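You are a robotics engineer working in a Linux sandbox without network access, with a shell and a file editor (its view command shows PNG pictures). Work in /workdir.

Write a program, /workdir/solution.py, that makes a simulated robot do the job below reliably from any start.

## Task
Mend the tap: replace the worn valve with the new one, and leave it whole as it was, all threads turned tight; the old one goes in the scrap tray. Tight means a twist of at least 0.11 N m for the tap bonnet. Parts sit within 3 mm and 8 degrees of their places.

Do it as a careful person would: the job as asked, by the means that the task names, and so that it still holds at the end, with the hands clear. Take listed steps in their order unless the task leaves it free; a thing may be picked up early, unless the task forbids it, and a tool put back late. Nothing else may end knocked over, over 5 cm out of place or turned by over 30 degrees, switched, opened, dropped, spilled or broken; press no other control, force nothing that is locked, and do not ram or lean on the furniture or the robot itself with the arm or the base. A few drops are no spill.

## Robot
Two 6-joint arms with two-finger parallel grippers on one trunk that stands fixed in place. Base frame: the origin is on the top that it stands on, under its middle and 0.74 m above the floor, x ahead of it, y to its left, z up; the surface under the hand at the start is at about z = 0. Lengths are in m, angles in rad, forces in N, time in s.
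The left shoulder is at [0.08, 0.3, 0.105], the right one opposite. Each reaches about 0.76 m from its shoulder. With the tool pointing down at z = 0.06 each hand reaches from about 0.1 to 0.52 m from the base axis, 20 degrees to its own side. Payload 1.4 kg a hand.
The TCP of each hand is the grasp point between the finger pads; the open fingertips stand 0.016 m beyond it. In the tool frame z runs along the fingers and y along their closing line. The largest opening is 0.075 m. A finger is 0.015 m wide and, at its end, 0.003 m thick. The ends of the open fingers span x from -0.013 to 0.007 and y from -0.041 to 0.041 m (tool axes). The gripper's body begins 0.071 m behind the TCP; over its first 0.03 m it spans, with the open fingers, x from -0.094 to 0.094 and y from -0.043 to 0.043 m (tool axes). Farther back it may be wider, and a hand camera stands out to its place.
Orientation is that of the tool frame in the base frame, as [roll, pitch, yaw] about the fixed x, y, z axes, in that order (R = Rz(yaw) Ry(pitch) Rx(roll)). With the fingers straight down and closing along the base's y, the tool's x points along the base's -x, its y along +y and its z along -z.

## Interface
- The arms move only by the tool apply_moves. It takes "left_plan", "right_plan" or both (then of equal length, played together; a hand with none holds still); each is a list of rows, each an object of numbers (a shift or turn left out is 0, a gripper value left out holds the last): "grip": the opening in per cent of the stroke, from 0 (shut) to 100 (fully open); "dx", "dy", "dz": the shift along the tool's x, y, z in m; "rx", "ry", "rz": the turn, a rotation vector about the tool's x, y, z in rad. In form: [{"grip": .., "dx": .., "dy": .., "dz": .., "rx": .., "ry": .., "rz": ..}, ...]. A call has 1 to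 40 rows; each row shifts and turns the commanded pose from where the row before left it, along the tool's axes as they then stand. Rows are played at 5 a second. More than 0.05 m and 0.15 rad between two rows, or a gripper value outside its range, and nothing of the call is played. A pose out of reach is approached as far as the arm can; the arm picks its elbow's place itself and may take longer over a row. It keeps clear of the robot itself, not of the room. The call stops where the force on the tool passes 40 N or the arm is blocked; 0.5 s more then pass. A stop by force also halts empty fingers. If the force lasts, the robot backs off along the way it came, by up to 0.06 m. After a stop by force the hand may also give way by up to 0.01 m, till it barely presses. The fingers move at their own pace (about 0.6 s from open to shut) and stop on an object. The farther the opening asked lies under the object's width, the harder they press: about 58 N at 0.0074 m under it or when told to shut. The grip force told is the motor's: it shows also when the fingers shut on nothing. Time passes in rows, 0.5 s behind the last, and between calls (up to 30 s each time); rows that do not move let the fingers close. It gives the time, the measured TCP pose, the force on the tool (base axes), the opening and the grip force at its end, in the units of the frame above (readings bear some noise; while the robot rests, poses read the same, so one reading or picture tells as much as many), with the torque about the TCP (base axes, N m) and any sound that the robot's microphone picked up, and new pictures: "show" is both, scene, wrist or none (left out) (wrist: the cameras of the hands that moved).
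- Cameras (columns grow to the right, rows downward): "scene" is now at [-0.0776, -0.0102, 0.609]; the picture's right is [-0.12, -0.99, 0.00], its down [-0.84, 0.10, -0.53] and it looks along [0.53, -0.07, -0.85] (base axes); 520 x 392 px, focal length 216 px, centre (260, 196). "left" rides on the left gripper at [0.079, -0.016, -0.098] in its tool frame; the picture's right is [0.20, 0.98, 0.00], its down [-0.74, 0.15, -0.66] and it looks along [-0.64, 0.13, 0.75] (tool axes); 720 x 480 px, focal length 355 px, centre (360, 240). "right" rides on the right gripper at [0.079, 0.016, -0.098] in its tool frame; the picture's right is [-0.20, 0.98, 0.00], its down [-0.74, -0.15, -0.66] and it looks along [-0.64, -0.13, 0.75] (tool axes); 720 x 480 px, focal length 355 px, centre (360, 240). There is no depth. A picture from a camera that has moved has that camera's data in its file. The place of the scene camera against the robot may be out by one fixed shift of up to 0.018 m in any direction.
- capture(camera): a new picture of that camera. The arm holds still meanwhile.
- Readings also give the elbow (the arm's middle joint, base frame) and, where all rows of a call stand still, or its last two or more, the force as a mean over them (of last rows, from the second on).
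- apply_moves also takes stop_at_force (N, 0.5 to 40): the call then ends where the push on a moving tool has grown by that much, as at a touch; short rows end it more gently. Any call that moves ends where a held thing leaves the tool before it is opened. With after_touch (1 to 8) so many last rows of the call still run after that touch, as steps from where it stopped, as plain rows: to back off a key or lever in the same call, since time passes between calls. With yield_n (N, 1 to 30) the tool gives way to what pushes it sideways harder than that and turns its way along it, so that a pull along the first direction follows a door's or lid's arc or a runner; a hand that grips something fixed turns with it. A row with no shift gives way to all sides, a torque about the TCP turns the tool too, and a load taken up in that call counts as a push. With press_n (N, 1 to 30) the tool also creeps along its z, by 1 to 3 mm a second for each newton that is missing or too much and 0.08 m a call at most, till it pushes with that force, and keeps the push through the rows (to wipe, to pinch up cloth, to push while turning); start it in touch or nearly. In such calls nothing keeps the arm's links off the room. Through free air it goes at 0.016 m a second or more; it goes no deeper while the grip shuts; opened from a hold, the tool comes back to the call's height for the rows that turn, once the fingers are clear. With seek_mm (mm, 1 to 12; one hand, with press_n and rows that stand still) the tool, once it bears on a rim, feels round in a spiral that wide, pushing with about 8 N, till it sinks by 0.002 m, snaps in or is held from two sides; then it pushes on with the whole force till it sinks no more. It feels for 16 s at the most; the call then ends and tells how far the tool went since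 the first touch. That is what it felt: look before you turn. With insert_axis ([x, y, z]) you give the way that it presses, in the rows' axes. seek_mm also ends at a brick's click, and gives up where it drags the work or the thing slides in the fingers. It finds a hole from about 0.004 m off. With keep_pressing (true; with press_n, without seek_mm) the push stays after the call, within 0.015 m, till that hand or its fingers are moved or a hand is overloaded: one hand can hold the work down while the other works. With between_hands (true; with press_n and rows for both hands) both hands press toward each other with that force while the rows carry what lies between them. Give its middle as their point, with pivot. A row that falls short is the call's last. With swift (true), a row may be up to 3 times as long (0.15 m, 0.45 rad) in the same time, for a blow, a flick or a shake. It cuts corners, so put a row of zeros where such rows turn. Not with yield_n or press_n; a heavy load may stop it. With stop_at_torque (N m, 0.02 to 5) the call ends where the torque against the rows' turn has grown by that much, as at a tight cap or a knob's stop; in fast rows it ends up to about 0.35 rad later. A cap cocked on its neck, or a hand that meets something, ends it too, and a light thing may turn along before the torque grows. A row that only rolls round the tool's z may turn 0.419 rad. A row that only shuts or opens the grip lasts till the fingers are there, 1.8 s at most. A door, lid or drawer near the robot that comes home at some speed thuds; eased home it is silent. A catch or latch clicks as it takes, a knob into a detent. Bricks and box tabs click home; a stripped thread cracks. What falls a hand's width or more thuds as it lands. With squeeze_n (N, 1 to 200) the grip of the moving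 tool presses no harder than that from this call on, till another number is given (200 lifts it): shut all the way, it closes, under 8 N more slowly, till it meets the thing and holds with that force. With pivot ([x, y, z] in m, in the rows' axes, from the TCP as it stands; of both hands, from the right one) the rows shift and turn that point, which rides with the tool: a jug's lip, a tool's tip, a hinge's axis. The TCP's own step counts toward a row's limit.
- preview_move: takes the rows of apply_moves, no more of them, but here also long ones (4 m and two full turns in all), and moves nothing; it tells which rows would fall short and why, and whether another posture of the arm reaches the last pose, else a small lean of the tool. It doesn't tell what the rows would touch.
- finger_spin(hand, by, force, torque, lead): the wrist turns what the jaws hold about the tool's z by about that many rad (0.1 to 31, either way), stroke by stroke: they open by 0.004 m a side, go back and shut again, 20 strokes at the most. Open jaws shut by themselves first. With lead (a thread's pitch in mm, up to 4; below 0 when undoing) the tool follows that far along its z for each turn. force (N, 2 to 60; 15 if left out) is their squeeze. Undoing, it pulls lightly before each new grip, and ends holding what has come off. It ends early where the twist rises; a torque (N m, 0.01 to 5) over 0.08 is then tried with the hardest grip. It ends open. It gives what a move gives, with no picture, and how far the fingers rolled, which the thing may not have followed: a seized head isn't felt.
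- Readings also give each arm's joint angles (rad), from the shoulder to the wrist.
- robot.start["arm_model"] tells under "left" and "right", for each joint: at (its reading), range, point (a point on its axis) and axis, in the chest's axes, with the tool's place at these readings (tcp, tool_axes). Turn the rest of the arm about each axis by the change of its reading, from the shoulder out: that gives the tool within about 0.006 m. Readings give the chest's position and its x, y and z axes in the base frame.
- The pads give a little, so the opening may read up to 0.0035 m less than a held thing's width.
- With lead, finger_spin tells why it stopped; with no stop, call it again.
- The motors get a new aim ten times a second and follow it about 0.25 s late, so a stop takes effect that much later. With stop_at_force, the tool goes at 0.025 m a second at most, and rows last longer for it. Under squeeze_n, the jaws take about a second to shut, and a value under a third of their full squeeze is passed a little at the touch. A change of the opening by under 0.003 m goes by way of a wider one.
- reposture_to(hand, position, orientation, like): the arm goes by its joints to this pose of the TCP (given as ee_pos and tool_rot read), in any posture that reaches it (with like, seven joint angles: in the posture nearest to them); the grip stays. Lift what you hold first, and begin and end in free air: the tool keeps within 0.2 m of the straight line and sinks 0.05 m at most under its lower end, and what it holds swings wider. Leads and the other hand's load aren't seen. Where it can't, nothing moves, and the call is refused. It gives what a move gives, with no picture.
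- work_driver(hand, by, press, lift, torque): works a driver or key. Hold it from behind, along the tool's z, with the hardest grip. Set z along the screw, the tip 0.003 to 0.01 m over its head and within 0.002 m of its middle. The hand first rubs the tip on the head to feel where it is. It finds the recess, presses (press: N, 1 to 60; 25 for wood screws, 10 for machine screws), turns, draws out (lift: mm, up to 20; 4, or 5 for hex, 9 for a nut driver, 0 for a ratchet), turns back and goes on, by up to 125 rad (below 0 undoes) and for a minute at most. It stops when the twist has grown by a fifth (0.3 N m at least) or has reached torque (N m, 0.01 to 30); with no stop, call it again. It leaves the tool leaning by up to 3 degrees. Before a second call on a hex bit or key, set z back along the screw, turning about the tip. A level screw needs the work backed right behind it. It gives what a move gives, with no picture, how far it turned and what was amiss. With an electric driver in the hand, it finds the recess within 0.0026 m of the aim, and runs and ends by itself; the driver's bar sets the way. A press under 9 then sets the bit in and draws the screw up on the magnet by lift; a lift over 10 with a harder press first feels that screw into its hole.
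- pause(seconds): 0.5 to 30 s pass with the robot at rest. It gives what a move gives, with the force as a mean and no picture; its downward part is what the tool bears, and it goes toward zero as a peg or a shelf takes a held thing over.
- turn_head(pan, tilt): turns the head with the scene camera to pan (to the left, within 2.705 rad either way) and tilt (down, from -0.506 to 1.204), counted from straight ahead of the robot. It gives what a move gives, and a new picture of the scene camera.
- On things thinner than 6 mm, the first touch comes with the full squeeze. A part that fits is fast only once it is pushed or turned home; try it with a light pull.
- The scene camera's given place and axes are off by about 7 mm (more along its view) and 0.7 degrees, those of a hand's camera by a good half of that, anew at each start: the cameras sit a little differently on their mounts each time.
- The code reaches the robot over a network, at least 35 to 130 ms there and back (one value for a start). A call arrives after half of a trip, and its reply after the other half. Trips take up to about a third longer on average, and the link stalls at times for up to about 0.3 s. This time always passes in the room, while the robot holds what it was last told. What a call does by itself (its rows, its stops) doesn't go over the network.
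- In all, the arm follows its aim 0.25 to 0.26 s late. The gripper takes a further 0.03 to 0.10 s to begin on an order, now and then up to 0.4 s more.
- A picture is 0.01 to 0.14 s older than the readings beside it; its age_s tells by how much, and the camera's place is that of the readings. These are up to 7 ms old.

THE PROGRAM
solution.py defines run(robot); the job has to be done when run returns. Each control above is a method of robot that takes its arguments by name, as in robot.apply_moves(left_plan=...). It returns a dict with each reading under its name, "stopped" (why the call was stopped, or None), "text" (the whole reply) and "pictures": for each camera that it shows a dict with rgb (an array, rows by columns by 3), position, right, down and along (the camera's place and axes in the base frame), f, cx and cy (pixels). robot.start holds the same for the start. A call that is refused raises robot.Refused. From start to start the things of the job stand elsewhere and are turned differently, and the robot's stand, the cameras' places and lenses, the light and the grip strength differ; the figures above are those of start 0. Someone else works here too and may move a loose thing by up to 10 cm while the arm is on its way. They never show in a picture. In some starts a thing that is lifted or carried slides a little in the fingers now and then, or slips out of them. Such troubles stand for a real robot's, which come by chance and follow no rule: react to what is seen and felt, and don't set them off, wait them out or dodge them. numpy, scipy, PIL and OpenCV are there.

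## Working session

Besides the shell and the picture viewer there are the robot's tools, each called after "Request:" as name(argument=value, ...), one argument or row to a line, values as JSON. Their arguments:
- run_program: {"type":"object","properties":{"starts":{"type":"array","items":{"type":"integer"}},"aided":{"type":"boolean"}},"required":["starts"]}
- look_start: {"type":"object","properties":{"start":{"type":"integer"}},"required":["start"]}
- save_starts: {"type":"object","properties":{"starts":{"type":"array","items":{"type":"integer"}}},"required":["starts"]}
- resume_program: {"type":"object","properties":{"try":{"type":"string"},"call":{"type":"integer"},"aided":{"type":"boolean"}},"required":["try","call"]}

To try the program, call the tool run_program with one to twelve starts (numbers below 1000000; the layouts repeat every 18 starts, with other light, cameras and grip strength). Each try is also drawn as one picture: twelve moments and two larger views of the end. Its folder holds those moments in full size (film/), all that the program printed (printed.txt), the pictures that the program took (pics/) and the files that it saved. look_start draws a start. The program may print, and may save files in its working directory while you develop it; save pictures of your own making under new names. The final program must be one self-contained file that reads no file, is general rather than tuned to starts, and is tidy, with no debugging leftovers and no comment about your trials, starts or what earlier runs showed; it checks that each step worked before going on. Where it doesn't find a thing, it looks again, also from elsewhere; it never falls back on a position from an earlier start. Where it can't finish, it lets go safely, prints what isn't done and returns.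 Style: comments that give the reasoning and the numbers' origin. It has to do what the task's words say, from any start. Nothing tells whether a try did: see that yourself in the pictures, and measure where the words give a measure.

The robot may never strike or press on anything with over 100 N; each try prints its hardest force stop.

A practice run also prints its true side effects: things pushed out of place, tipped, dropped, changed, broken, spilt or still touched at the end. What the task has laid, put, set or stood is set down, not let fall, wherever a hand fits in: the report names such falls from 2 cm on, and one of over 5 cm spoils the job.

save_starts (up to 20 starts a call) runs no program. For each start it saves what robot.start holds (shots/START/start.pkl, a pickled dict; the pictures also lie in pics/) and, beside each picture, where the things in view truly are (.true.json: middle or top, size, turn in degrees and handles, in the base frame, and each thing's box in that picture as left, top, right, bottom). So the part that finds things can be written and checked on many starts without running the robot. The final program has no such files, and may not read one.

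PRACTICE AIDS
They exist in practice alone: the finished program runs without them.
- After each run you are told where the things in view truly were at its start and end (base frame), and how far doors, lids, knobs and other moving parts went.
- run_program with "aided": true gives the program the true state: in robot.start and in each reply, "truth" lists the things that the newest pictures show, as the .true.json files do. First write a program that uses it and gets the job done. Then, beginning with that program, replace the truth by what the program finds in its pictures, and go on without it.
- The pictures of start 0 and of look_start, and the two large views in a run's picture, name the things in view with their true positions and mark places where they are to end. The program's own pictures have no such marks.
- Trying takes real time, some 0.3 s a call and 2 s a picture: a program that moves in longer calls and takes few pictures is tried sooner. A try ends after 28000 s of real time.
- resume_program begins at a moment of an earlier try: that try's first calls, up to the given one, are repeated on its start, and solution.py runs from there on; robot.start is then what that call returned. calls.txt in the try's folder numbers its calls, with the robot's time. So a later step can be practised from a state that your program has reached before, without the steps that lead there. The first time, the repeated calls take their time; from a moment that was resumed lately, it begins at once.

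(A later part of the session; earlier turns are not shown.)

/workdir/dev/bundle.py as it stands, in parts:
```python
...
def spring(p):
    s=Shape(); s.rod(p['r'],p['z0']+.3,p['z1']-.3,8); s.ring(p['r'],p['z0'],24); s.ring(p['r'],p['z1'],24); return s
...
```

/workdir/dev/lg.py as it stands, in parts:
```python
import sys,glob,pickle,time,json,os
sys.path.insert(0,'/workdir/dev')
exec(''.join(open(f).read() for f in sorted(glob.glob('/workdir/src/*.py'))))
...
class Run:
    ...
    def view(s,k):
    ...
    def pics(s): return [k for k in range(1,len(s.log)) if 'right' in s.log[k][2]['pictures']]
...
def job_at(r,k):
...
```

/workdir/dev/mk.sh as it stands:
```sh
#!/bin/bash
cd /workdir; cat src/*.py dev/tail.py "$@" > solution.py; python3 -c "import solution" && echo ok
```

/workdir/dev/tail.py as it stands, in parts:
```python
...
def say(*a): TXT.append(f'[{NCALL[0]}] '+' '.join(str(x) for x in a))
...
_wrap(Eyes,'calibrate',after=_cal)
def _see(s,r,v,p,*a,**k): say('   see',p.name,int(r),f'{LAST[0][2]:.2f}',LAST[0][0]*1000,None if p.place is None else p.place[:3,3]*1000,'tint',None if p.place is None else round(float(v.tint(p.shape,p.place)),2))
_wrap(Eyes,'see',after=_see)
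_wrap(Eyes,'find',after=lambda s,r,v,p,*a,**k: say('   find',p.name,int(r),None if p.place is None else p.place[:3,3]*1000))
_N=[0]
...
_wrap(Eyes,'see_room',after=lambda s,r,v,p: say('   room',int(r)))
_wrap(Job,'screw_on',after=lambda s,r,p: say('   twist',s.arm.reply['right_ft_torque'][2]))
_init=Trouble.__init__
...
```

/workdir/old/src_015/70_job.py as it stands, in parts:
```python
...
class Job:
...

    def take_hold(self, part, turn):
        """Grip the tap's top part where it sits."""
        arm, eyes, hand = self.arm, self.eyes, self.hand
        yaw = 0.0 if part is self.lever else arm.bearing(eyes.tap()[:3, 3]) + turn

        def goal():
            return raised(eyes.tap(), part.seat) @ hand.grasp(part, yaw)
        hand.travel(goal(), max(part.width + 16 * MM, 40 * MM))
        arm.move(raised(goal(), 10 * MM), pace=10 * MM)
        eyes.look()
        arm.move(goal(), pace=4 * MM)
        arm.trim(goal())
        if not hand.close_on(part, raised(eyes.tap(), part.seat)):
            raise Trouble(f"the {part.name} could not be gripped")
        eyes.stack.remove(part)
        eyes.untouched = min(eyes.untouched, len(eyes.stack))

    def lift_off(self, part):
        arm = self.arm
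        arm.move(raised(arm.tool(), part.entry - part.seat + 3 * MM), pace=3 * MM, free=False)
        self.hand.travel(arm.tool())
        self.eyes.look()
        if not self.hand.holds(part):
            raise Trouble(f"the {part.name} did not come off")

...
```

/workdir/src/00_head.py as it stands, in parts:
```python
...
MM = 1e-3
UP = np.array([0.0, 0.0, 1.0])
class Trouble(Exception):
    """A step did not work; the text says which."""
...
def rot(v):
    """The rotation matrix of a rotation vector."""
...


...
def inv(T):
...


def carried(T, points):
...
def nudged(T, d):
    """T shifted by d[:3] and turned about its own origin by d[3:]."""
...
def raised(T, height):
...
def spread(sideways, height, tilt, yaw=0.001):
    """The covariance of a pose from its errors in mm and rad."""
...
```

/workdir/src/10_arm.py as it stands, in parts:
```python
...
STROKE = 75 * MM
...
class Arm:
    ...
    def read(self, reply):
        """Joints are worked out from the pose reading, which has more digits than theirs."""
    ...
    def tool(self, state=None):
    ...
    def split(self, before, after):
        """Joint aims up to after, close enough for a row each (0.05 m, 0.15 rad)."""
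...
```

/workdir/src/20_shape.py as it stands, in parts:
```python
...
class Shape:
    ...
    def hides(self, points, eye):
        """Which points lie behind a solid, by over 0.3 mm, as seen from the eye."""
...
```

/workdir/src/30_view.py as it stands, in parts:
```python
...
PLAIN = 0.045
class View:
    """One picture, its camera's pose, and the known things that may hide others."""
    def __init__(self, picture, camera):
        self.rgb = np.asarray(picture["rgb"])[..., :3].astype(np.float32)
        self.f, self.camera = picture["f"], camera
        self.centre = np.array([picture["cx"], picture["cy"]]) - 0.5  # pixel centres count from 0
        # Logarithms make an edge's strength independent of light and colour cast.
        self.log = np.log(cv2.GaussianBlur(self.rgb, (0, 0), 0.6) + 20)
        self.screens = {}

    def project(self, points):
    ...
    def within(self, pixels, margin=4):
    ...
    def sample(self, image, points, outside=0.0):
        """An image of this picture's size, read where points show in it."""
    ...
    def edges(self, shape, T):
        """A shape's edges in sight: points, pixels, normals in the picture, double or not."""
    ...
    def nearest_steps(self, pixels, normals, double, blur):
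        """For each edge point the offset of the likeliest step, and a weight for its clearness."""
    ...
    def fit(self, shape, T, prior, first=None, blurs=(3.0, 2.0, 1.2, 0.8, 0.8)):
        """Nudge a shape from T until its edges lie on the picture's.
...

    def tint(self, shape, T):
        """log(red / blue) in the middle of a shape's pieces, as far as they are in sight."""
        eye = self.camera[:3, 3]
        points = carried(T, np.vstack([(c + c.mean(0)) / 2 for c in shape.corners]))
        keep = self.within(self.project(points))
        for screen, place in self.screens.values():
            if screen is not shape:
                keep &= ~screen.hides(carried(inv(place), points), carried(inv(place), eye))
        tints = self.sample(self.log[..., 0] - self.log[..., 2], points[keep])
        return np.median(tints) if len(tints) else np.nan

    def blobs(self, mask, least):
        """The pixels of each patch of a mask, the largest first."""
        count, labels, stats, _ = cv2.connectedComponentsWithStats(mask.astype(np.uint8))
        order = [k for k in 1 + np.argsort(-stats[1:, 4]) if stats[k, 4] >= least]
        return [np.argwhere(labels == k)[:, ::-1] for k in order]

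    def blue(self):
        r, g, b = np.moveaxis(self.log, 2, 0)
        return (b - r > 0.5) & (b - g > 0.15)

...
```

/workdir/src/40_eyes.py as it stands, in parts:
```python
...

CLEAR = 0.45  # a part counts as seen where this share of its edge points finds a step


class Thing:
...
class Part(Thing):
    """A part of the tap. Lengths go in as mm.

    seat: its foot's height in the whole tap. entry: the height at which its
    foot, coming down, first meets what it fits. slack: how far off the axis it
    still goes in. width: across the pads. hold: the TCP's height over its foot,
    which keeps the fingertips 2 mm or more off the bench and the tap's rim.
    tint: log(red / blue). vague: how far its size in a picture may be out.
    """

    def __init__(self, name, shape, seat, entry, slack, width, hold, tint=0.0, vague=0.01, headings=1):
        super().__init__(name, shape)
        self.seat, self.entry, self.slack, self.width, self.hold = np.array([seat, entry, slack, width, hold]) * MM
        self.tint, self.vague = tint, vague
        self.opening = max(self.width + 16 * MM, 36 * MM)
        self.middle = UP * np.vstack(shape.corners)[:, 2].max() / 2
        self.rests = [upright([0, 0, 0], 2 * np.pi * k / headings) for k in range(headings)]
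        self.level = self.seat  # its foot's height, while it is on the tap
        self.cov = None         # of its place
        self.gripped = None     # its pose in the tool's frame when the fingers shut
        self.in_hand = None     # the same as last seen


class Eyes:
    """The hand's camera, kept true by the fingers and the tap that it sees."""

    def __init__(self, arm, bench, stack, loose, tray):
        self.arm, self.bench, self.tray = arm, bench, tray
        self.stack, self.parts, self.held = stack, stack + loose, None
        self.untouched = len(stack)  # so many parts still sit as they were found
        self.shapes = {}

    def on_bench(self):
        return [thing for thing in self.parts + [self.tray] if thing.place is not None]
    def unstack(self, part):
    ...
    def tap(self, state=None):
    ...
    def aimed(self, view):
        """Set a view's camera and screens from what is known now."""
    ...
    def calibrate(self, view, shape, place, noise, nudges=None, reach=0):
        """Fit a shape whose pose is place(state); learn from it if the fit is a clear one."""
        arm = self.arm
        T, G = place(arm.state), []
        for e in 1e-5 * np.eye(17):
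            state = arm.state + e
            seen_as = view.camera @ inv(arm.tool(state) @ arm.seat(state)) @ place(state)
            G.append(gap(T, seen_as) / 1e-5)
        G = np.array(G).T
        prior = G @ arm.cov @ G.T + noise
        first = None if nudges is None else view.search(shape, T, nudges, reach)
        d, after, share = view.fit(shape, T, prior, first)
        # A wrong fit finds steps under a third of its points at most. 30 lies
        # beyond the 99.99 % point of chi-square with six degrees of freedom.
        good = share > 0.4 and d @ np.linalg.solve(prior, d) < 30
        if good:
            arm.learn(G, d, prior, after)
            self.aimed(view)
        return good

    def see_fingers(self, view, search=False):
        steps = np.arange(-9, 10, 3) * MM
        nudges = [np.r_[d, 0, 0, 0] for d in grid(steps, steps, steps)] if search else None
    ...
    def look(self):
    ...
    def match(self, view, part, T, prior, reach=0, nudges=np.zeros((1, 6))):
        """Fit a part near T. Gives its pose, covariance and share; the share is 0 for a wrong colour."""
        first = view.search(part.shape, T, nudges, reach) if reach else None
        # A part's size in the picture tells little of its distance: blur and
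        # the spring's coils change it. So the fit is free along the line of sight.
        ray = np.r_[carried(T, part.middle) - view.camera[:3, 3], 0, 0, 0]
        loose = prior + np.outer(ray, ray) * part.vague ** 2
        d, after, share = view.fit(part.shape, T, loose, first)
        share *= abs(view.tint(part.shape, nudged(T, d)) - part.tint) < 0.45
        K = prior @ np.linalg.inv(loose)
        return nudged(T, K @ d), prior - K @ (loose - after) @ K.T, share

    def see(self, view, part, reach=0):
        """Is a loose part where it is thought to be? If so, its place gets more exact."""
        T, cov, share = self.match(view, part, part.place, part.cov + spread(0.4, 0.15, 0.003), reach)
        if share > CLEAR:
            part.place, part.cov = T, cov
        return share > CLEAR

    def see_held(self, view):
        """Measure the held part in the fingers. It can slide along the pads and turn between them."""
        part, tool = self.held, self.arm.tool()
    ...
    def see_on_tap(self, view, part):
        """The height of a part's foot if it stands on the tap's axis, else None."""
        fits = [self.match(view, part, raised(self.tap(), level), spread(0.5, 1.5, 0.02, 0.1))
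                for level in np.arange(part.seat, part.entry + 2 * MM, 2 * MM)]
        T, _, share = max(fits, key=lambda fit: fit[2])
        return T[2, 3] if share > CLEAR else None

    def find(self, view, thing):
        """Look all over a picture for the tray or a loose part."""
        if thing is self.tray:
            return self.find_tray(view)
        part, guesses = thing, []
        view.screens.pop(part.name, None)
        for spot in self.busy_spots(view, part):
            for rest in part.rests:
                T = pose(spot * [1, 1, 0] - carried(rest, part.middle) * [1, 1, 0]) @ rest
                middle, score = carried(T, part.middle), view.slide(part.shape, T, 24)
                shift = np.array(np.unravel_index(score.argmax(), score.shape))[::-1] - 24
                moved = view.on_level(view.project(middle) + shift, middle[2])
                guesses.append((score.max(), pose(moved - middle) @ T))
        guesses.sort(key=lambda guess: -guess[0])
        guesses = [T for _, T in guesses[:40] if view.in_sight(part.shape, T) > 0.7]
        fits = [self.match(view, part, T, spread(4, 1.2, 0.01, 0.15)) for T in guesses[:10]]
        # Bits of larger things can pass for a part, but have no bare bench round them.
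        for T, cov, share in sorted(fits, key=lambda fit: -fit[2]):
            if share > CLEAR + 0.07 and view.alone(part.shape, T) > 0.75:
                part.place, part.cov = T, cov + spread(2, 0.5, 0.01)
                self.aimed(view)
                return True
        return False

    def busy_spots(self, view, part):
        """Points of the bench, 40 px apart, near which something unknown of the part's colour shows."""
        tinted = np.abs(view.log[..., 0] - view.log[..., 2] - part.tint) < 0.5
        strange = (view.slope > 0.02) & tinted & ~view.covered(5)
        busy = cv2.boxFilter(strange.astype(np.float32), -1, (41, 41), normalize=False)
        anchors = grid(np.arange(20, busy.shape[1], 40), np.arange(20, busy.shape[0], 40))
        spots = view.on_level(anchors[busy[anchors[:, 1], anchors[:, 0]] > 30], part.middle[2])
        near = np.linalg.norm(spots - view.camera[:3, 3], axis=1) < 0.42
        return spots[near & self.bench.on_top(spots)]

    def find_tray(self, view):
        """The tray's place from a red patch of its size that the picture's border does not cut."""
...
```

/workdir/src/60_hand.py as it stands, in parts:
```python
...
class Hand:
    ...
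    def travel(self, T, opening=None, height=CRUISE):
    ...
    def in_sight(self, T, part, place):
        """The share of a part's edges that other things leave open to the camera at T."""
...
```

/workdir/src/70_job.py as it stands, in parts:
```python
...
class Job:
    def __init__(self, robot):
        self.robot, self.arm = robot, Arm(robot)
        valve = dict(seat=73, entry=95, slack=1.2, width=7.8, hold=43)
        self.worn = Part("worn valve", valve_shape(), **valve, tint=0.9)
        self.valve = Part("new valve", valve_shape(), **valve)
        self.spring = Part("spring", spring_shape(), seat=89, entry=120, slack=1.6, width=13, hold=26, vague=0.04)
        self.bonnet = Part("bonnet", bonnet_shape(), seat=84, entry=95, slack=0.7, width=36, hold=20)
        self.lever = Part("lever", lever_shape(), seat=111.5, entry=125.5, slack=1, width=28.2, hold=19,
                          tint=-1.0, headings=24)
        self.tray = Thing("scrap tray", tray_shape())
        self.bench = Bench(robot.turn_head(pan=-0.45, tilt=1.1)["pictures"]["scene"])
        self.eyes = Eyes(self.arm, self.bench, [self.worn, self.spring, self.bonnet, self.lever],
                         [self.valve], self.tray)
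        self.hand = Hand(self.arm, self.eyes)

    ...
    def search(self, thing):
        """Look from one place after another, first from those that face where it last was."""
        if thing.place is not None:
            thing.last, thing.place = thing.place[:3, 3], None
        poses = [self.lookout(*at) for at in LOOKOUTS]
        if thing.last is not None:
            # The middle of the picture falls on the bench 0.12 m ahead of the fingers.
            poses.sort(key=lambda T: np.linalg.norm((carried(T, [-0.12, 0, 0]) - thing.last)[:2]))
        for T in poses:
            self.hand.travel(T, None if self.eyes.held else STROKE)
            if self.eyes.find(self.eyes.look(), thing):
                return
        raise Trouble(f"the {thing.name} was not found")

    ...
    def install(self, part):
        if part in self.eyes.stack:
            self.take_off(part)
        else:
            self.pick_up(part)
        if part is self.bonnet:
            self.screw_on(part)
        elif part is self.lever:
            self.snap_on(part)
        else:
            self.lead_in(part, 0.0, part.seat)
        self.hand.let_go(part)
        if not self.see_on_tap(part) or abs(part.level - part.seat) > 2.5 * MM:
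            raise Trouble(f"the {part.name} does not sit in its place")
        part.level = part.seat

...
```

View /tmp/o.png

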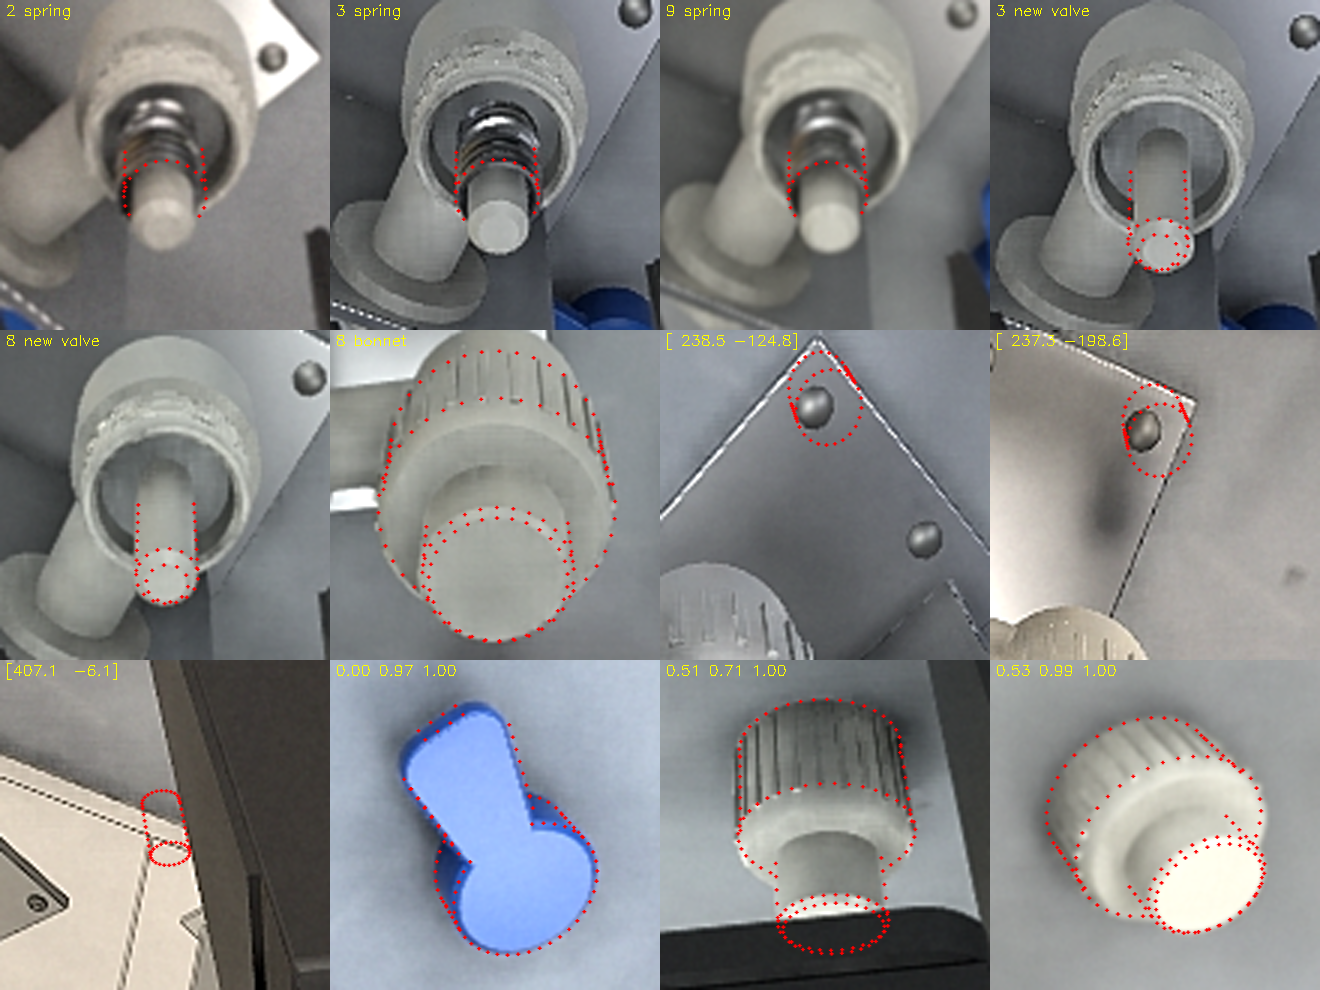

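```bash
cd /workdir; cat > dev/ed.py <<'E'
def sub(f,a,b):
    f='/workdir/'+f; s=open(f).read(); assert s.count(a)==1,(f,a,s.count(a)); open(f,'w').write(s.replace(a,b))
def between(f,a,b,new):
    f='/workdir/'+f; s=open(f).read(); i=s.index(a); j=s.index(b,i) if b else len(s); open(f,'w').write(s[:i]+new+s[j:])
HEAD,ARM,SHAPE,MOD,VIEW,EYES,BENCH,HAND,JOB=['src/'+n+'.py' for n in '00_head 10_arm 20_shape 25_models 30_view 40_eyes 50_bench 60_hand 70_job'.split()]
E
python3 - <<'E'
exec(open('/workdir/dev/ed.py').read())
between(VIEW,'    def tint(','    def blobs(','''    def surface(self, shape, T):
        """The usual tint and slope just inside a shape's outline, as far as it is in sight."""
        points = carried(T, np.vstack([c.mean(0) + (c - c.mean(0)) * [0.8, 0.8, height]
                                       for c in shape.corners for height in (0.3, 0.7)]))
        keep = self.within(self.project(points))
        for screen, place in self.screens.values():
            if screen is not shape:
                keep &= ~screen.hides(carried(inv(place), points), carried(inv(place), self.camera[:3, 3]))
        if not keep.any():
            return np.nan, np.nan
        return [np.median(self.sample(image, points[keep])) for image in (self.tint, self.slope)]

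''')
sub(VIEW,"        self.screens = {}\n","        self.tint = self.log[..., 0] - self.log[..., 2]\n        self.screens = {}\n")
sub(VIEW,"(b - r > 0.5) & (b - g > 0.15)","(b - r > 0.4) & (b - g > 0.15)")
E
cat > /tmp/a.py <<'E'
exec(open('/workdir/dev/lg.py').read())
import collections
W=collections.defaultdict(list)
for rn in ['015_start%d'%s for s in (2,3,4,5,8,9)]+['014_start0','014_start1']:
    r=Run(rn)
    for k in r.pics()[1:]:
        j,v=job_at(r,k); e=j.eyes; st=r.log[k][3]['stack']
        for p in e.parts:
            tag=None
            if p is e.held and st[1]!='fit_on': T,tag=j.arm.tool()@p.in_hand,'held'
            elif p.place is not None and not(rn[-1] in '03' and p is j.lever and k>270): T,tag=p.place,'bench'
            elif e.stack and p is e.stack[-1] and not e.held: T,tag=raised(e.tap(),p.seat),'tap'
            elif e.stack and p is j.spring and len(e.stack)==1 and not e.held: T,tag=raised(e.tap(),p.seat),'ABSENT'
            if tag:
                if tag=='tap': e.unstack(p); e.aimed(v)
                if v.in_sight(p.shape,T)>(.3 if tag!='bench' else .7) and .03<carried(inv(v.camera),T[:3,3])[2]<.36:
                    if tag=='bench':
                        d=v.search(p.shape,T,[np.zeros(6)],10); T=nudged(T,d)
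                    W[p.name+' '+tag].append(v.surface(p.shape,T))
for k in sorted(W):
    a=np.array(W[k]); print(k,len(a),'tint',np.nanpercentile(a[:,0],[0,5,50,95,100])*100,'slope',np.nanpercentile(a[:,1],[0,5,50,95,100])*1000)
E
python3 /tmp/a.py
```

```text
bonnet bench 134 tint [-5.9 -0.2  5.5 11.7 11.9] slope [10.3 12.1 17.2 24.  40. ]
bonnet held 52 tint [-5.  -0.3  4.6 14.1 14.9] slope [18.6 19.3 25.3 32.5 34.3]
bonnet tap 42 tint [-4.9 -1.2  2.  10.4 12.2] slope [ 6.2  8.2 14.  24.4 30.1]
lever bench 133 tint [-133.1 -117.   -95.9  -51.6  -40.5] slope [ 5.5  6.2 16.1 29.6 60.7]
lever held 21 tint [-126.9 -126.1 -112.5 -105.  -101.2] slope [16.  16.  21.  28.5 29.4]
lever tap 49 tint [-131.4 -123.6 -111.6  -87.5  -79.3] slope [11.5 12.3 18.2 40.5 67.4]
new valve bench 79 tint [-48.8  -9.2  -1.2   6.6   7.1] slope [14.5 16.7 21.2 37.3 45.5]
new valve held 8 tint [-9.2 -7.6 -0.5  6.1  6.8] slope [17.8 18.5 23.  28.5 30.4]
new valve tap 17 tint [-0.8  0.4  5.5 12.7 12.7] slope [12.  13.7 23.2 61.8 63.2]
spring bench 63 tint [-9.8 -8.  -3.4  4.2  4.5] slope [ 54.2  61.6 101.5 151.2 219.2]
spring held 23 tint [-9.3 -8.6 -0.6  5.2  9.3] slope [109.6 116.4 161.8 240.6 242.3]
spring tap 17 tint [-7.2 -5.4  3.  10.9 12. ] slope [ 15.   45.1  95.9 180.  229.8]
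worn valve bench 113 tint [60.2 68.4 76.8 88.2 91. ] slope [22.6 26.2 38.1 60.5 72. ]
worn valve held 16 tint [52.3 53.8 65.2 76.5 78.1] slope [27.  28.2 30.5 39.4 40.8]
worn valve tap 8 tint [63.3 63.4 68.6 78.9 79.9] slope [31.7 31.9 35.8 42.7 43.4]
```

```bash
cd /workdir; python3 - <<'E'
exec(open('/workdir/dev/ed.py').read())
sub(EYES,'''    tint: log(red / blue). vague: how far its size in a picture may be out.
    """

    def __init__(self, name, shape, seat, entry, slack, width, hold, tint=0.0, vague=0.01, headings=1):''','''    rise: how far over its seat it can come to rest.
    """

    def __init__(self, name, shape, seat, entry, slack, width, hold, rise=0, tint=GREY, coiled=False, headings=1):''')
sub(EYES,"        self.tint, self.vague = tint, vague\n","        self.rise, self.tint, self.coiled = rise * MM, tint, coiled\n")
sub(EYES,"""edge points finds a step
""","""edge points finds a step
GREY, BROWN, BLUE = (-0.3, 0.35), (0.4, 3), (-3, -0.35)  # ranges of log(red / blue)
""")
sub(EYES,"CLEAR = 0.45","CLEAR = 0.4")
sub(EYES,"""        self.in_hand = None     # the same as last seen
""","""        self.in_hand = None     # the same as last seen

    def looks_right(self, view, T):
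        \"\"\"Does the picture have the part's colour there, and the spring's stripes?\"\"\"
        tint, slope = view.surface(self.shape, T)
        return self.tint[0] < tint < self.tint[1] and (slope > PLAIN or not self.coiled)
""")
sub(EYES,"* part.vague ** 2","* (0.04 if part.coiled else 0.01) ** 2")
sub(EYES,"share *= abs(view.tint(part.shape, nudged(T, d)) - part.tint) < 0.45","share *= part.looks_right(view, nudged(T, d))")
sub(EYES,"the share is 0 for a wrong colour","the share is 0 for a wrong look")
sub(EYES,"tinted = np.abs(view.log[..., 0] - view.log[..., 2] - part.tint) < 0.5","tinted = (view.tint > part.tint[0]) & (view.tint < part.tint[1])")
sub(EYES,"CLEAR + 0.07","CLEAR + 0.05")
between(EYES,"        fits = [self.match(view, part, raised(self.tap(), level)","    def find(",'''        fits = [self.match(view, part, raised(self.tap(), level), spread(0.5, 1.0, 0.02, 0.1))
                for level in part.seat + np.arange(0, part.rise + MM, 2 * MM)]
        T, _, share = max(fits, key=lambda fit: fit[2])
        # Of the spring, little outline shows over the rim; its stripes are enough.
        if share > (0.2 if part.coiled else CLEAR):
            return np.clip(T[2, 3], part.seat, part.seat + part.rise)
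        return None

''')
sub(JOB,"**valve, tint=0.9)","**valve, tint=BROWN)"); sub(JOB,"vague=0.04","coiled=True"); sub(JOB,"width=36, hold=20)","width=36, hold=20, rise=11)"); sub(JOB,"tint=-1.0, headings","rise=4, tint=BLUE, headings")
sub(JOB,"abs(part.level - part.seat) > 2.5 * MM","part.level > part.seat + 3.5 * MM")
sub('dev/tail.py',",'tint',None if p.place is None else round(float(v.tint(p.shape,p.place)),2))",")")
E
cat > /tmp/a.py <<'E'
exec(open('/workdir/dev/lg.py').read())
import collections,copy
LAST=[]; _m=Eyes.match
def mm(s,*a,**k):
    o=_m(s,*a,**k); LAST.append(o[2]); return o
Eyes.match=mm
for rn in ['015_start%d'%s for s in (2,3,4,5,8,9)]+['014_start1']:
    r=Run(rn); out=[]; fp=0; n=0; tf=0; miss=[]
    for k in r.pics()[1:]:
        j,v=job_at(r,k); st=r.log[k][3]['stack']; e=j.eyes
        if st[1] in('fit_on','screw_on') and not e.held:
            p=e.stack[-1]
            if p is j.valve: out.append('absent %.3f'%v.surface(j.spring.shape,raised(e.tap(),j.spring.seat))[1])
            e.unstack(p); e.aimed(v); LAST.clear(); l=e.see_on_tap(v,p); out.append(f'{p.name} {l and round((l-p.seat)*1000,1)} {max(LAST):.2f}')
            if p is j.spring: out.append('%.3f'%v.surface(j.spring.shape,raised(e.tap(),j.spring.seat))[1])
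        if st[1]=='lift_off' and e.held is j.worn: LAST.clear(); e.see_on_tap(v,j.valve); out.append('novalve %.2f'%max(LAST))
        if k<125 and not e.held:
            for p in (j.spring,j.bonnet,j.valve,j.lever):
                old=p.place
                if old is None and p is j.valve: continue
                p.place=None; e.aimed(v); t0=time.time(); c=p
                if p in e.stack: c=copy.copy(p); c.name='x'
                ok=e.find(v,c); tf=max(tf,time.time()-t0); n+=1
                if ok and (old is None or np.linalg.norm(old[:3,3]-p.place[:3,3])>.012): fp+=1; out.append(f'FP {k} {p.name} {c.place[:2,3]*1000}')
                if not ok and old is not None and v.in_sight(p.shape,old)>.8 and np.linalg.norm(old[:3,3]-v.camera[:3,3])<.38 and carried(inv(v.camera),old[:3,3])[2]>.03: miss.append((k,p.name))
                p.place=old
    print(rn,out,'finds',n,'miss',miss,'t %.1f'%tf)
E
python3 /tmp/a.py
```

```text
015_start2 ['FP 11 spring [ 142.  -200.3]', 'novalve 0.00', 'absent 0.069', 'new valve 0.0 0.70', 'spring 0.0 0.53', '0.089', 'bonnet 0.0 0.49', 'lever 0.6 0.82'] finds 63 miss [] t 1.8
015_start3 ['FP 7 spring [ 234.3 -125. ]', 'FP 9 spring [ 228.5 -135.9]', 'FP 11 spring [ 239.4 -203.6]', 'FP 13 spring [ 236.1 -204. ]', 'FP 33 spring [ 239.3 -122.7]', 'FP 90 new valve [ 287.1 -245.4]', 'novalve 0.00', 'absent 0.030', 'new valve 0.0 0.80', 'spring 0.0 0.78', '0.156', 'bonnet 2.5 0.65'] finds 51 miss [] t 1.8
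015_start4 ['FP 7 spring [ 186.5 -126.8]', 'FP 9 spring [ 446.7 -137.1]', 'novalve 0.00'] finds 58 miss [] t 1.8
015_start5 ['FP 7 spring [ 232.3 -121.2]', 'FP 16 spring [ 392.1 -227.5]', 'novalve 0.00', 'FP 122 new valve [217.4 151.7]', 'absent 0.067', 'new valve 0.0 0.89', 'spring 0.0 0.67', '0.113', 'bonnet 0.4 0.71', 'lever 0.0 0.84'] finds 50 miss [] t 1.6
015_start8 ['FP 7 spring [ 233.9 -115.2]', 'FP 11 spring [ 239.5 -194. ]', 'novalve 0.00', 'absent 0.074', 'new valve 0.0 0.79', 'spring 0.0 0.47', '0.074', 'bonnet 2.7 0.62', 'lever 0.3 0.84'] finds 63 miss [(121, 'bonnet')] t 1.1
015_start9 ['FP 7 spring [ 239.7 -112.8]', 'novalve 0.00', 'absent 0.062', 'new valve 0.0 0.78', 'spring 0.0 0.71', '0.096', 'bonnet 2.0 0.50', 'lever 0.0 0.84'] finds 51 miss [] t 1.3
014_start1 ['FP 5 spring [ 242.2 -165.4]', 'FP 7 spring [ 240.5 -165.1]', 'FP 14 spring [ 234.8 -165.7]', 'novalve 0.00', 'absent 0.052', 'new valve 0.0 0.67', 'spring 0.0 0.47', '0.078', 'bonnet 2.4 0.54', 'lever 0.0 0.81'] finds 57 miss [] t 1.1
```

```bash
cd /workdir; python3 - <<'E'
exec(open('/workdir/dev/ed.py').read())
between(VIEW,'    def surface(','    def blobs(','''    def usual(self, image, points, but):
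        """The median of an image over those points that no other screen hides."""
        keep = self.within(self.project(points))
        for screen, place in self.screens.values():
            if screen is not but:
                keep &= ~screen.hides(carried(inv(place), points), carried(inv(place), self.camera[:3, 3]))
        return np.median(self.sample(image, points[keep])) if keep.any() else np.nan

''')
between(EYES,"        tint, slope = view.surface","\n\nclass Eyes",'''        if self.coiled:
            x, y, z = carried(inv(T), view.camera[:3, 3])
            facing = np.array([rot(UP * a) @ [x, y, 0] for a in (-0.4, 0, 0.4)]) / np.hypot(x, y)
            points = (6 * facing + np.arange(3, 20)[:, None, None] * UP).reshape(-1, 3) * MM
            return np.hypot(x, y) > 0.3 * z and view.usual(view.slope, carried(T, points), self.shape) > STRIPES
        points = np.vstack([(c + c.mean(0)) / 2 for c in self.shape.corners])
        return self.tint[0] < view.usual(view.tint, carried(T, points), self.shape) < self.tint[1]
''')
sub(EYES,"part's colour there, and the spring's stripes?","part's colour there, or the spring's stripes?")
sub(EYES,"GREY, BROWN","STRIPES = 0.05\nGREY, BROWN")
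E
cat > /tmp/b.py <<'E'
exec(open('/workdir/dev/lg.py').read())
import collections
W=collections.defaultdict(list); B=collections.defaultdict(list)
U=[]; _u=View.usual
def uu(s,*a):
    o=_u(s,*a); U.append(o); return o
View.usual=uu
for rn in ['015_start%d'%s for s in (2,3,4,5,8,9)]+['014_start1']:
    r=Run(rn)
    for k in r.pics()[1:]:
        j,v=job_at(r,k); e=j.eyes; st=r.log[k][3]['stack']; p=j.spring; tag=None
        if p is e.held and st[1]!='fit_on': T,tag=j.arm.tool()@p.in_hand,'held'
        elif p.place is not None and v.in_sight(p.shape,p.place)>.7 and .03<carried(inv(v.camera),p.place[:3,3])[2]<.36: T,tag=nudged(p.place,v.search(p.shape,p.place,[np.zeros(6)],10)),'bench'
        elif e.stack and e.stack[-1] in(p,j.valve,j.worn) and not e.held and st[1] in('fit_on','take_hold'): T,tag=raised(e.tap(),p.seat),'tap' if p in e.stack else 'ABSENT'
        if tag:
            if tag=='tap': e.unstack(p); e.aimed(v)
            U.clear(); p.looks_right(v,T); W[tag]+=U or [-1e-3]
        p=j.bonnet
        if p.place is not None and v.in_sight(p.shape,p.place)>.9 and .03<carried(inv(v.camera),p.place[:3,3])[2]<.36:
            T,_,sh=e.match(v,p,p.place,spread(3,1,.01),10); T=nudged(T,v.fit(p.shape,T,spread(1,1,.01))[0]); pts,pix,nor,dbl=v.edges(p.shape,T); off,cl=v.nearest_steps(pix,nor,dbl,.8)
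            L=carried(inv(T),pts)*1000; eye=carried(inv(T),v.camera[:3,3]); c=(L[:,:2]@eye[:2])/np.linalg.norm(eye[:2])/np.linalg.norm(L[:,:2],axis=1)
            for l,cc,o,q in zip(L,c,off,cl):
                z=round(l[2],1); key=(z,'near' if cc>.4 else 'far' if cc<-.4 else 'side') if z in(0,21.3,40.6,41.8) else (-1,'low' if z<22 else 'high')
                B[key].append((q*(abs(o)<.8),q))
for k in sorted(W): print(k,len(W[k]),np.nanpercentile(W[k],[0,5,25,50,95,100])*1000)
for k in sorted(B): print(k,len(B[k]),np.mean(B[k],0)*100)
E
python3 /tmp/b.py
```

```text
ABSENT 4 [32.9 33.4 35.2 39.5 44.8 45.1]
bench 53 [ 70.   78.7 109.7 128.3 200.6 262.3]
held 20 [ 81.3  94.5 134.1 166.9 299.4 316.8]
tap 13 [ 75.5  76.7  94.4 138.8 278.4 292.4]
(-1, 'high') 1100 [59.8 71.4]
(-1, 'low') 1760 [71.  89.1]
(np.float64(0.0), 'near') 1640 [61. 73.]
(np.float64(0.0), 'side') 642 [63.2 83.9]
(np.float64(21.3), 'far') 719 [35.2 78.4]
(np.float64(21.3), 'near') 1646 [59.3 81.4]
(np.float64(21.3), 'side') 1108 [64.  90.9]
(np.float64(40.6), 'far') 1210 [88.9 93.6]
(np.float64(40.6), 'near') 1213 [86.5 88.5]
(np.float64(40.6), 'side') 874 [65.  83.8]
(np.float64(41.8), 'far') 1211 [89.9 93.9]
(np.float64(41.8), 'near') 1213 [46.  66.6]
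(np.float64(41.8), 'side') 874 [57.2 80.9]
```

```bash
cd /workdir; python3 - <<'E'
exec(open('/workdir/dev/ed.py').read())
sub(EYES,"(-0.4, 0, 0.4)","(-0.25, 0, 0.25)")
sub(EYES,"STRIPES = 0.05\n","SURE = 0.6   # no look-alike gets this share\nSTRIPES = 0.055  # the slope across the spring's coils is 0.07 or more\n")
sub(EYES,'''    def find(self, view, thing):
        """Look all over a picture for the tray or a loose part."""
        if thing is self.tray:
            return self.find_tray(view)
''','''    def find(self, view, thing, least=SURE):
        """Look all over a picture for the tray or a loose part; gives the share of a find, else 0."""
        if thing is self.tray:
            return float(self.find_tray(view))
''')
sub(EYES,"share > CLEAR + 0.05 and","share > least and")
sub(EYES,'''                self.aimed(view)
                return True
        return False

    def busy''','''                return share
        return 0.0

    def busy''')
sub(JOB,'''        for T in poses:
            self.hand.travel(T, None if self.eyes.held else STROKE)
            if self.eyes.find(self.eyes.look(), thing):
                return
        raise Trouble(f"the {thing.name} was not found")''','''        best = CLEAR + 0.05
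        for T in poses:
            self.hand.travel(T, None if self.eyes.held else STROKE)
            best = max(best, self.eyes.find(self.eyes.look(), thing, best))
            if best > SURE:
                break
        if thing.place is None:
            raise Trouble(f"the {thing.name} was not found")''')
sub('dev/tail.py',"say('   find',p.name,int(r),","say('   find',p.name,'%.2f'%r,")
E
sed -i "s/if p is j.valve: out.append.*/pass/; s/if p is j.spring: out.append.*/pass/; s/ok=e.find(v,c);/ok=e.find(v,c,.45);/; s/{c.place\[:2,3\]\*1000}/{c.place[:2,3]*1000} {ok:.2f}/" /tmp/a.py; python3 /tmp/a.py; python3 /tmp/b.py | head -4
```

```text
015_start2 ['FP 9 spring [ 271.8 -243.5] 0.46', 'FP 83 spring [153.8 119. ] 0.57', 'novalve 0.00', 'new valve 0.0 0.70', 'spring 0.0 0.53', 'bonnet 0.0 0.49', 'lever 0.6 0.82'] finds 63 miss [] t 1.1
015_start3 ['FP 5 spring [237.9  51.1] 0.54', 'FP 11 spring [262.3 -24.9] 0.55', 'FP 13 spring [259.3 112.8] 0.57', 'FP 90 new valve [ 287.1 -245.4] 0.47', 'novalve 0.00', 'FP 121 spring [151.9   9. ] 0.62', 'new valve 0.0 0.80', 'spring 0.0 0.78', 'bonnet 2.5 0.65'] finds 51 miss [] t 0.9
015_start4 ['FP 9 spring [ 300.7 -328.3] 0.50', 'novalve 0.00'] finds 58 miss [] t 1.3
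015_start5 ['FP 5 spring [118.1 -77.6] 0.53', 'FP 7 lever [ 393.9 -237.9] 0.46', 'FP 11 spring [236.8 -68.4] 0.61', 'FP 13 spring [238.1 -68.5] 0.56', 'FP 34 lever [ 397.6 -238.2] 0.46', 'novalve 0.00', 'FP 122 new valve [217.4 151.7] 0.45', 'new valve 0.0 0.89', 'spring 0.0 0.67', 'bonnet 0.4 0.71', 'lever 0.0 0.84'] finds 50 miss [] t 1.0
015_start8 ['FP 13 spring [284.5 -19.8] 0.47', 'novalve 0.00', 'new valve 0.0 0.79', 'spring 0.0 0.47', 'bonnet 2.7 0.62', 'lever 0.3 0.84'] finds 63 miss [(121, 'bonnet')] t 0.9
015_start9 ['FP 7 spring [ 331.2 -290.3] 0.50', 'novalve 0.00', 'new valve 0.0 0.78', 'spring 0.0 0.71', 'bonnet 2.0 0.50', 'lever 0.0 0.84'] finds 51 miss [] t 0.9
014_start1 ['novalve 0.00', 'new valve 0.0 0.67', 'spring 0.0 0.47', 'bonnet 2.4 0.54', 'lever 0.0 0.81'] finds 57 miss [] t 0.9
ABSENT 4 [32.9 32.9 33.1 34.7 39.8 40.4]
bench 53 [ 78.   88.3 110.1 133.9 242.8 275.9]
held 20 [ 90.2 115.4 149.9 179.  321.5 333.4]
tap 13 [ 75.5  81.2  92.5 162.  335.4 365.6]
```

```bash
cd /workdir; python3 - <<'E'
exec(open('/workdir/dev/ed.py').read())
between(EYES,"        if self.coiled:","\n\nclass Eyes",'''        points = np.vstack([(c + c.mean(0)) / 2 for c in self.shape.corners])
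        if self.coiled:
            x, y, z = carried(inv(T), view.camera[:3, 3])
            facing = np.array([rot(UP * a) @ [x, y, 0] for a in (-0.25, 0, 0.25)]) / np.hypot(x, y)
            points = (6 * facing + np.arange(3, 20)[:, None, None] * UP).reshape(-1, 3) * MM
            if np.hypot(x, y) < 0.3 * abs(z) or view.usual(view.slope, carried(T, points), self.shape) < STRIPES:
                return False
        return self.tint[0] < view.usual(view.tint, carried(T, points), self.shape) < self.tint[1]
''')
sub(EYES,"colour there, or the","colour there, and the")
E
python3 /tmp/a.py | grep -o "FP[^']*\|miss.*"| tr '\n' ';'; dev/mk.sh
```

```text
miss [] t 1.7;FP 11 spring [262.3 -24.9] 0.55;FP 90 new valve [ 287.1 -245.4] 0.47;miss [] t 1.4;miss [] t 1.1;FP 7 lever [ 393.9 -237.9] 0.46;FP 34 lever [ 397.6 -238.2] 0.46;FP 122 new valve [217.4 151.7] 0.45;miss [] t 1.1;miss [(121, 'bonnet')] t 1.1;miss [] t 1.0;miss [] t 1.0;ok
```

Request:
run_program(
  starts=[3,4,6,7],
  aided=true,
)

```text
start 3: the program ran to its end; ended at 456 s after 319 calls; force stops 0; side effects: none; picture: runs/017_start3/film.png
truly, at the start (base frame, m): new valve middle [0.171, -0.144, 0.024], turned -166.0 degrees; tap bonnet middle [0.246, -0.16, 0.104], turned -90.0 degrees; tap lever middle [0.233, -0.16, 0.12], turned -90.0 degrees; tap scrap top [0.213, 0.002, 0.004], turned -61.0 degrees; pulley frame middle [0.376, 0.36, 0.038], turned -90.0 degrees; cover plate middle [0.486, 0.36, 0.015], turned -90.0 degrees; cable guard middle [0.436, 0.16, 0.02], turned -90.0 degrees; rubber bumper middle [0.261, 0.325, 0.009], turned -90.0 degrees; star knob middle [0.261, 0.255, 0.009], turned -90.0 degrees; pulley wheel middle [0.346, 0.16, 0.01],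 turned -90.0 degrees; tap leaflet middle [0.509, -0.141, 0.133], turned -75.0 degrees; long spacer middle [0.261, 0.395, 0.02], turned -90.0 degrees; short spacer middle [0.256, 0.185, 0.005], turned -90.0 degrees; brass bush middle [0.256, 0.12, 0.014], turned -90.0 degrees; yellow mailer left lid wing middle [0.364, -0.533, 0.002], turned to 0.0 degrees (shut 90.0, open 0.0); pulley leaflet middle [0.665, 0.36, 0.133], turned -90.0 degrees
truly, at the end (base frame, m): tap bonnet middle [0.246, -0.16, 0.104], turned 56.0 degrees; tap lever middle [0.233, -0.16, 0.12], turned -90.0 degrees; worn valve middle [0.218, 0.0, 0.028], turned -56.0 degrees; tap scrap top [0.213, 0.002, 0.004], turned -61.0 degrees; pulley frame middle [0.376, 0.36, 0.038], turned -90.0 degrees; cover plate middle [0.486, 0.36, 0.015], turned -90.0 degrees; cable guard middle [0.436, 0.16, 0.02], turned -90.0 degrees; rubber bumper middle [0.261, 0.325, 0.009], turned -90.0 degrees; star knob middle [0.261, 0.255, 0.009], turned -90.0 degrees; pulley wheel middle [0.346, 0.16, 0.01], turned -90.0 degrees; long spacer middle [0.261, 0.395, 0.02], turned -90.0 degrees; short spacer middle [0.256, 0.185, 0.005], turned -90.0 degrees; brass bush middle [0.256, 0.12, 0.014], turned -90.0 degrees; scrap tray middle [0.213, 0.002, 0.013], turned -61.0 degrees; pulley leaflet middle [0.665, 0.36, 0.133], turned -90.0 degrees; pulley wheel middle [0.346, 0.56, 0.01], turned -90.0 degrees
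truly, parts that move: yellow mailer left lid wing turns from 90 (shut) to 0 (open) degrees: 0 at the start, 0 to 0 on the way, 0 at the end; yellow mailer left inner wall turns from 90 (shut) to 0 (open) degrees: 0 at the start, 0 to 0 on the way, 0 at the end; yellow mailer left wall top turns from 90 (shut) to 0 (open) degrees: 0 at the start, 0 to 0 on the way, 0 at the end
The tap is mended.

start 4: the program ran to its end; ended at 40 s after 23 calls; force stops 0; side effects: tap lever is still touched; picture: runs/017_start4/film.png
truly, at the start (base frame, m): new valve middle [0.329, 0.025, 0.024], turned 118.0 degrees; tap bonnet middle [0.196, -0.16, 0.104], turned -90.0 degrees; tap lever middle [0.183, -0.16, 0.12], turned -90.0 degrees; tap scrap top [0.297, -0.262, 0.004], turned 146.0 degrees; cover plate middle [0.436, 0.36, 0.015], turned -90.0 degrees; pulley frame middle [0.326, 0.36, 0.038], turned -90.0 degrees; scrap tray middle [0.297, -0.262, 0.013], turned 146.0 degrees; cable guard middle [0.386, 0.16, 0.02], turned -90.0 degrees; pulley wheel middle [0.296, 0.16, 0.01], turned -90.0 degrees; rubber bumper middle [0.211, 0.325, 0.009], turned -90.0 degrees; star knob middle [0.211, 0.255, 0.009], turned -90.0 degrees; pulley leaflet middle [0.615, 0.36, 0.133], turned -90.0 degrees; tap leaflet middle [0.557, -0.125, 0.133], turned -110.0 degrees; short spacer middle [0.206, 0.185, 0.005], turned -90.0 degrees; brass bush middle [0.206, 0.12, 0.014], turned -90.0 degrees; pulley wheel middle [0.296, 0.56, 0.01], turned -90.0 degrees
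truly, at the end (base frame, m): new valve middle [0.329, 0.025, 0.024], turned 118.0 degrees; tap bonnet middle [0.196, -0.16, 0.104], turned -90.0 degrees; tap lever middle [0.181, -0.162, 0.149], turned -90.0 degrees; tap scrap top [0.297, -0.262, 0.004], turned 146.0 degrees; cover plate middle [0.436, 0.36, 0.015], turned -90.0 degrees; pulley frame middle [0.326, 0.36, 0.038], turned -90.0 degrees; cable guard middle [0.386, 0.16, 0.02], turned -90.0 degrees; pulley wheel middle [0.296, 0.16, 0.01], turned -90.0 degrees; scrap tray middle [0.297, -0.262, 0.013], turned 146.0 degrees; rubber bumper middle [0.211, 0.325, 0.009], turned -90.0 degrees; star knob middle [0.211, 0.255, 0.009], turned -90.0 degrees; pulley leaflet middle [0.615, 0.36, 0.133], turned -90.0 degrees; short spacer middle [0.206, 0.185, 0.005], turned -90.0 degrees; brass bush middle [0.206, 0.12, 0.014], turned -90.0 degrees; pulley wheel middle [0.296, 0.56, 0.01], turned -90.0 degrees; yellow mailer left inner wall middle [0.141, -0.453, 0.002], turned to 0.0 degrees (shut 90.0, open 0.0)
truly, parts that move: yellow mailer left lid wing turns from 90 (shut) to 0 (open) degrees: 0 at the start, 0 to 0 on the way, 0 at the end; yellow mailer left inner wall turns from 90 (shut) to 0 (open) degrees: 0 at the start, 0 to 0 on the way, 0 at the end
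Trying again, since there is no room to set the lever down.
Trying again, since there is no room to set the lever down.
Trying again, since there is no room to set the lever down.
Trying again, since there is no room to set the lever down.
Trying again, since there is no room to set the lever down.
Trying again, since there is no room to set the lever down.
Stopped, since there is no room to set the lever down. Not done: remove the lever, remove the bonnet, remove the spring, remove the worn valve, install the new valve, install the spring, install the bonnet, install the lever

start 6: the program ran to its end; ended at 476 s after 338 calls; force stops 0; side effects: none; picture: runs/017_start6/film.png
truly, at the start (base frame, m): new valve middle [0.192, -0.167, 0.024], turned 100.0 degrees; tap bonnet middle [0.246, -0.16, 0.104], turned -90.0 degrees; tap lever middle [0.233, -0.16, 0.12], turned -90.0 degrees; tap scrap top [0.15, -0.053, 0.004], turned 109.0 degrees; pulley frame middle [0.376, 0.36, 0.038], turned -90.0 degrees; cover plate middle [0.486, 0.36, 0.015], turned -90.0 degrees; cable guard middle [0.436, 0.16, 0.02], turned -90.0 degrees; rubber bumper middle [0.261, 0.325, 0.009], turned -90.0 degrees; star knob middle [0.261, 0.255, 0.009], turned -90.0 degrees; pulley wheel middle [0.346, 0.16, 0.01], turned -90.0 degrees; long spacer middle [0.261, 0.395, 0.02], turned -90.0 degrees; short spacer middle [0.256, 0.185, 0.005], turned -90.0 degrees; tap leaflet middle [0.557, -0.118, 0.133], turned -85.0 degrees; brass bush middle [0.256, 0.12, 0.014], turned -90.0 degrees; yellow mailer left lid wing middle [0.364, -0.533, 0.002], turned to 0.0 degrees (shut 90.0, open 0.0); pulley leaflet middle [0.665, 0.36, 0.133], turned -90.0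 degrees
truly, at the end (base frame, m): tap bonnet middle [0.246, -0.16, 0.104], turned 63.0 degrees; tap lever middle [0.233, -0.16, 0.12], turned -90.0 degrees; worn valve middle [0.155, -0.054, 0.028], turned -54.0 degrees; tap scrap top [0.15, -0.053, 0.004], turned 109.0 degrees; pulley frame middle [0.376, 0.36, 0.038], turned -90.0 degrees; cover plate middle [0.486, 0.36, 0.015], turned -90.0 degrees; cable guard middle [0.436, 0.16, 0.02], turned -90.0 degrees; rubber bumper middle [0.261, 0.325, 0.009], turned -90.0 degrees; star knob middle [0.261, 0.255, 0.009], turned -90.0 degrees; pulley wheel middle [0.346, 0.16, 0.01], turned -90.0 degrees; long spacer middle [0.261, 0.395, 0.02], turned -90.0 degrees; short spacer middle [0.256, 0.185, 0.005], turned -90.0 degrees; brass bush middle [0.256, 0.12, 0.014], turned -90.0 degrees; scrap tray middle [0.15, -0.053, 0.013], turned 109.0 degrees; pulley leaflet middle [0.665, 0.36, 0.133], turned -90.0 degrees; pulley wheel middle [0.346, 0.56, 0.01], turned -90.0 degrees
truly, parts that move: yellow mailer left lid wing turns from 90 (shut) to 0 (open) degrees: 0 at the start, 0 to 0 on the way, 0 at the end; yellow mailer left inner wall turns from 90 (shut) to 0 (open) degrees: 0 at the start, 0 to 0 on the way, 0 at the end; yellow mailer left wall top turns from 90 (shut) to 0 (open) degrees: 0 at the start, 0 to 0 on the way, 0 at the end
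Trying again, since the lever was not where it had been.
The tap is mended.

start 7: the program ran to its end; ended at 516 s after 360 calls; force stops 0; side effects: none; picture: runs/017_start7/film.png
truly, at the start (base frame, m): new valve middle [0.139, -0.251, 0.024], turned -161.0 degrees; tap bonnet middle [0.246, -0.16, 0.104], turned -90.0 degrees; tap lever middle [0.233, -0.16, 0.12], turned -90.0 degrees; tap scrap top [0.23, 0.004, 0.004], turned 74.0 degrees; pulley frame middle [0.376, 0.36, 0.038], turned -90.0 degrees; cover plate middle [0.486, 0.36, 0.015], turned -90.0 degrees; cable guard middle [0.436, 0.16, 0.02], turned -90.0 degrees; rubber bumper middle [0.261, 0.325, 0.009], turned -90.0 degrees; star knob middle [0.261, 0.255, 0.009], turned -90.0 degrees; pulley wheel middle [0.346, 0.16, 0.01], turned -90.0 degrees; long spacer middle [0.261, 0.395, 0.02], turned -90.0 degrees; short spacer middle [0.256, 0.185, 0.005], turned -90.0 degrees; brass bush middle [0.256, 0.12, 0.014], turned -90.0 degrees; tap leaflet middle [0.578, -0.114, 0.133], turned -107.0 degrees; yellow mailer left lid wing middle [0.364, -0.533, 0.002], turned to 0.0 degrees (shut 90.0, open 0.0); pulley leaflet middle [0.665, 0.36, 0.133], turned -90.0 degrees
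truly, at the end (base frame, m): tap bonnet middle [0.246, -0.16, 0.104], turned 65.0 degrees; tap lever middle [0.233, -0.16, 0.12], turned -90.0 degrees; worn valve middle [0.233, 0.004, 0.028], turned -74.0 degrees; tap scrap top [0.23, 0.004, 0.004], turned 74.0 degrees; pulley frame middle [0.376, 0.36, 0.038], turned -90.0 degrees; cover plate middle [0.486, 0.36, 0.015], turned -90.0 degrees; cable guard middle [0.436, 0.16, 0.02], turned -90.0 degrees; rubber bumper middle [0.261, 0.325, 0.009], turned -90.0 degrees; star knob middle [0.261, 0.255, 0.009], turned -90.0 degrees; pulley wheel middle [0.346, 0.16, 0.01], turned -90.0 degrees; long spacer middle [0.261, 0.395, 0.02], turned -90.0 degrees; short spacer middle [0.256, 0.185, 0.005], turned -90.0 degrees; brass bush middle [0.256, 0.12, 0.014], turned -90.0 degrees; scrap tray middle [0.23, 0.004, 0.013], turned 74.0 degrees; pulley leaflet middle [0.665, 0.36, 0.133], turned -90.0 degrees; pulley wheel middle [0.346, 0.56, 0.01], turned -90.0 degrees
truly, parts that move: yellow mailer left lid wing turns from 90 (shut) to 0 (open) degrees: 0 at the start, 0 to 0 on the way, 0 at the end; yellow mailer left inner wall turns from 90 (shut) to 0 (open) degrees: 0 at the start, 0 to 0 on the way, 0 at the end; yellow mailer left wall top turns from 90 (shut) to 0 (open) degrees: 0 at the start, 0 to 0 on the way, 0 at the end; yellow mailer left outer wall turns from 90 (shut) to 0 (open) degrees: -0 at the start, -0 to -0 on the way, -0 at the end
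Trying again, since the lever was not where it had been.
The tap is mended.
```

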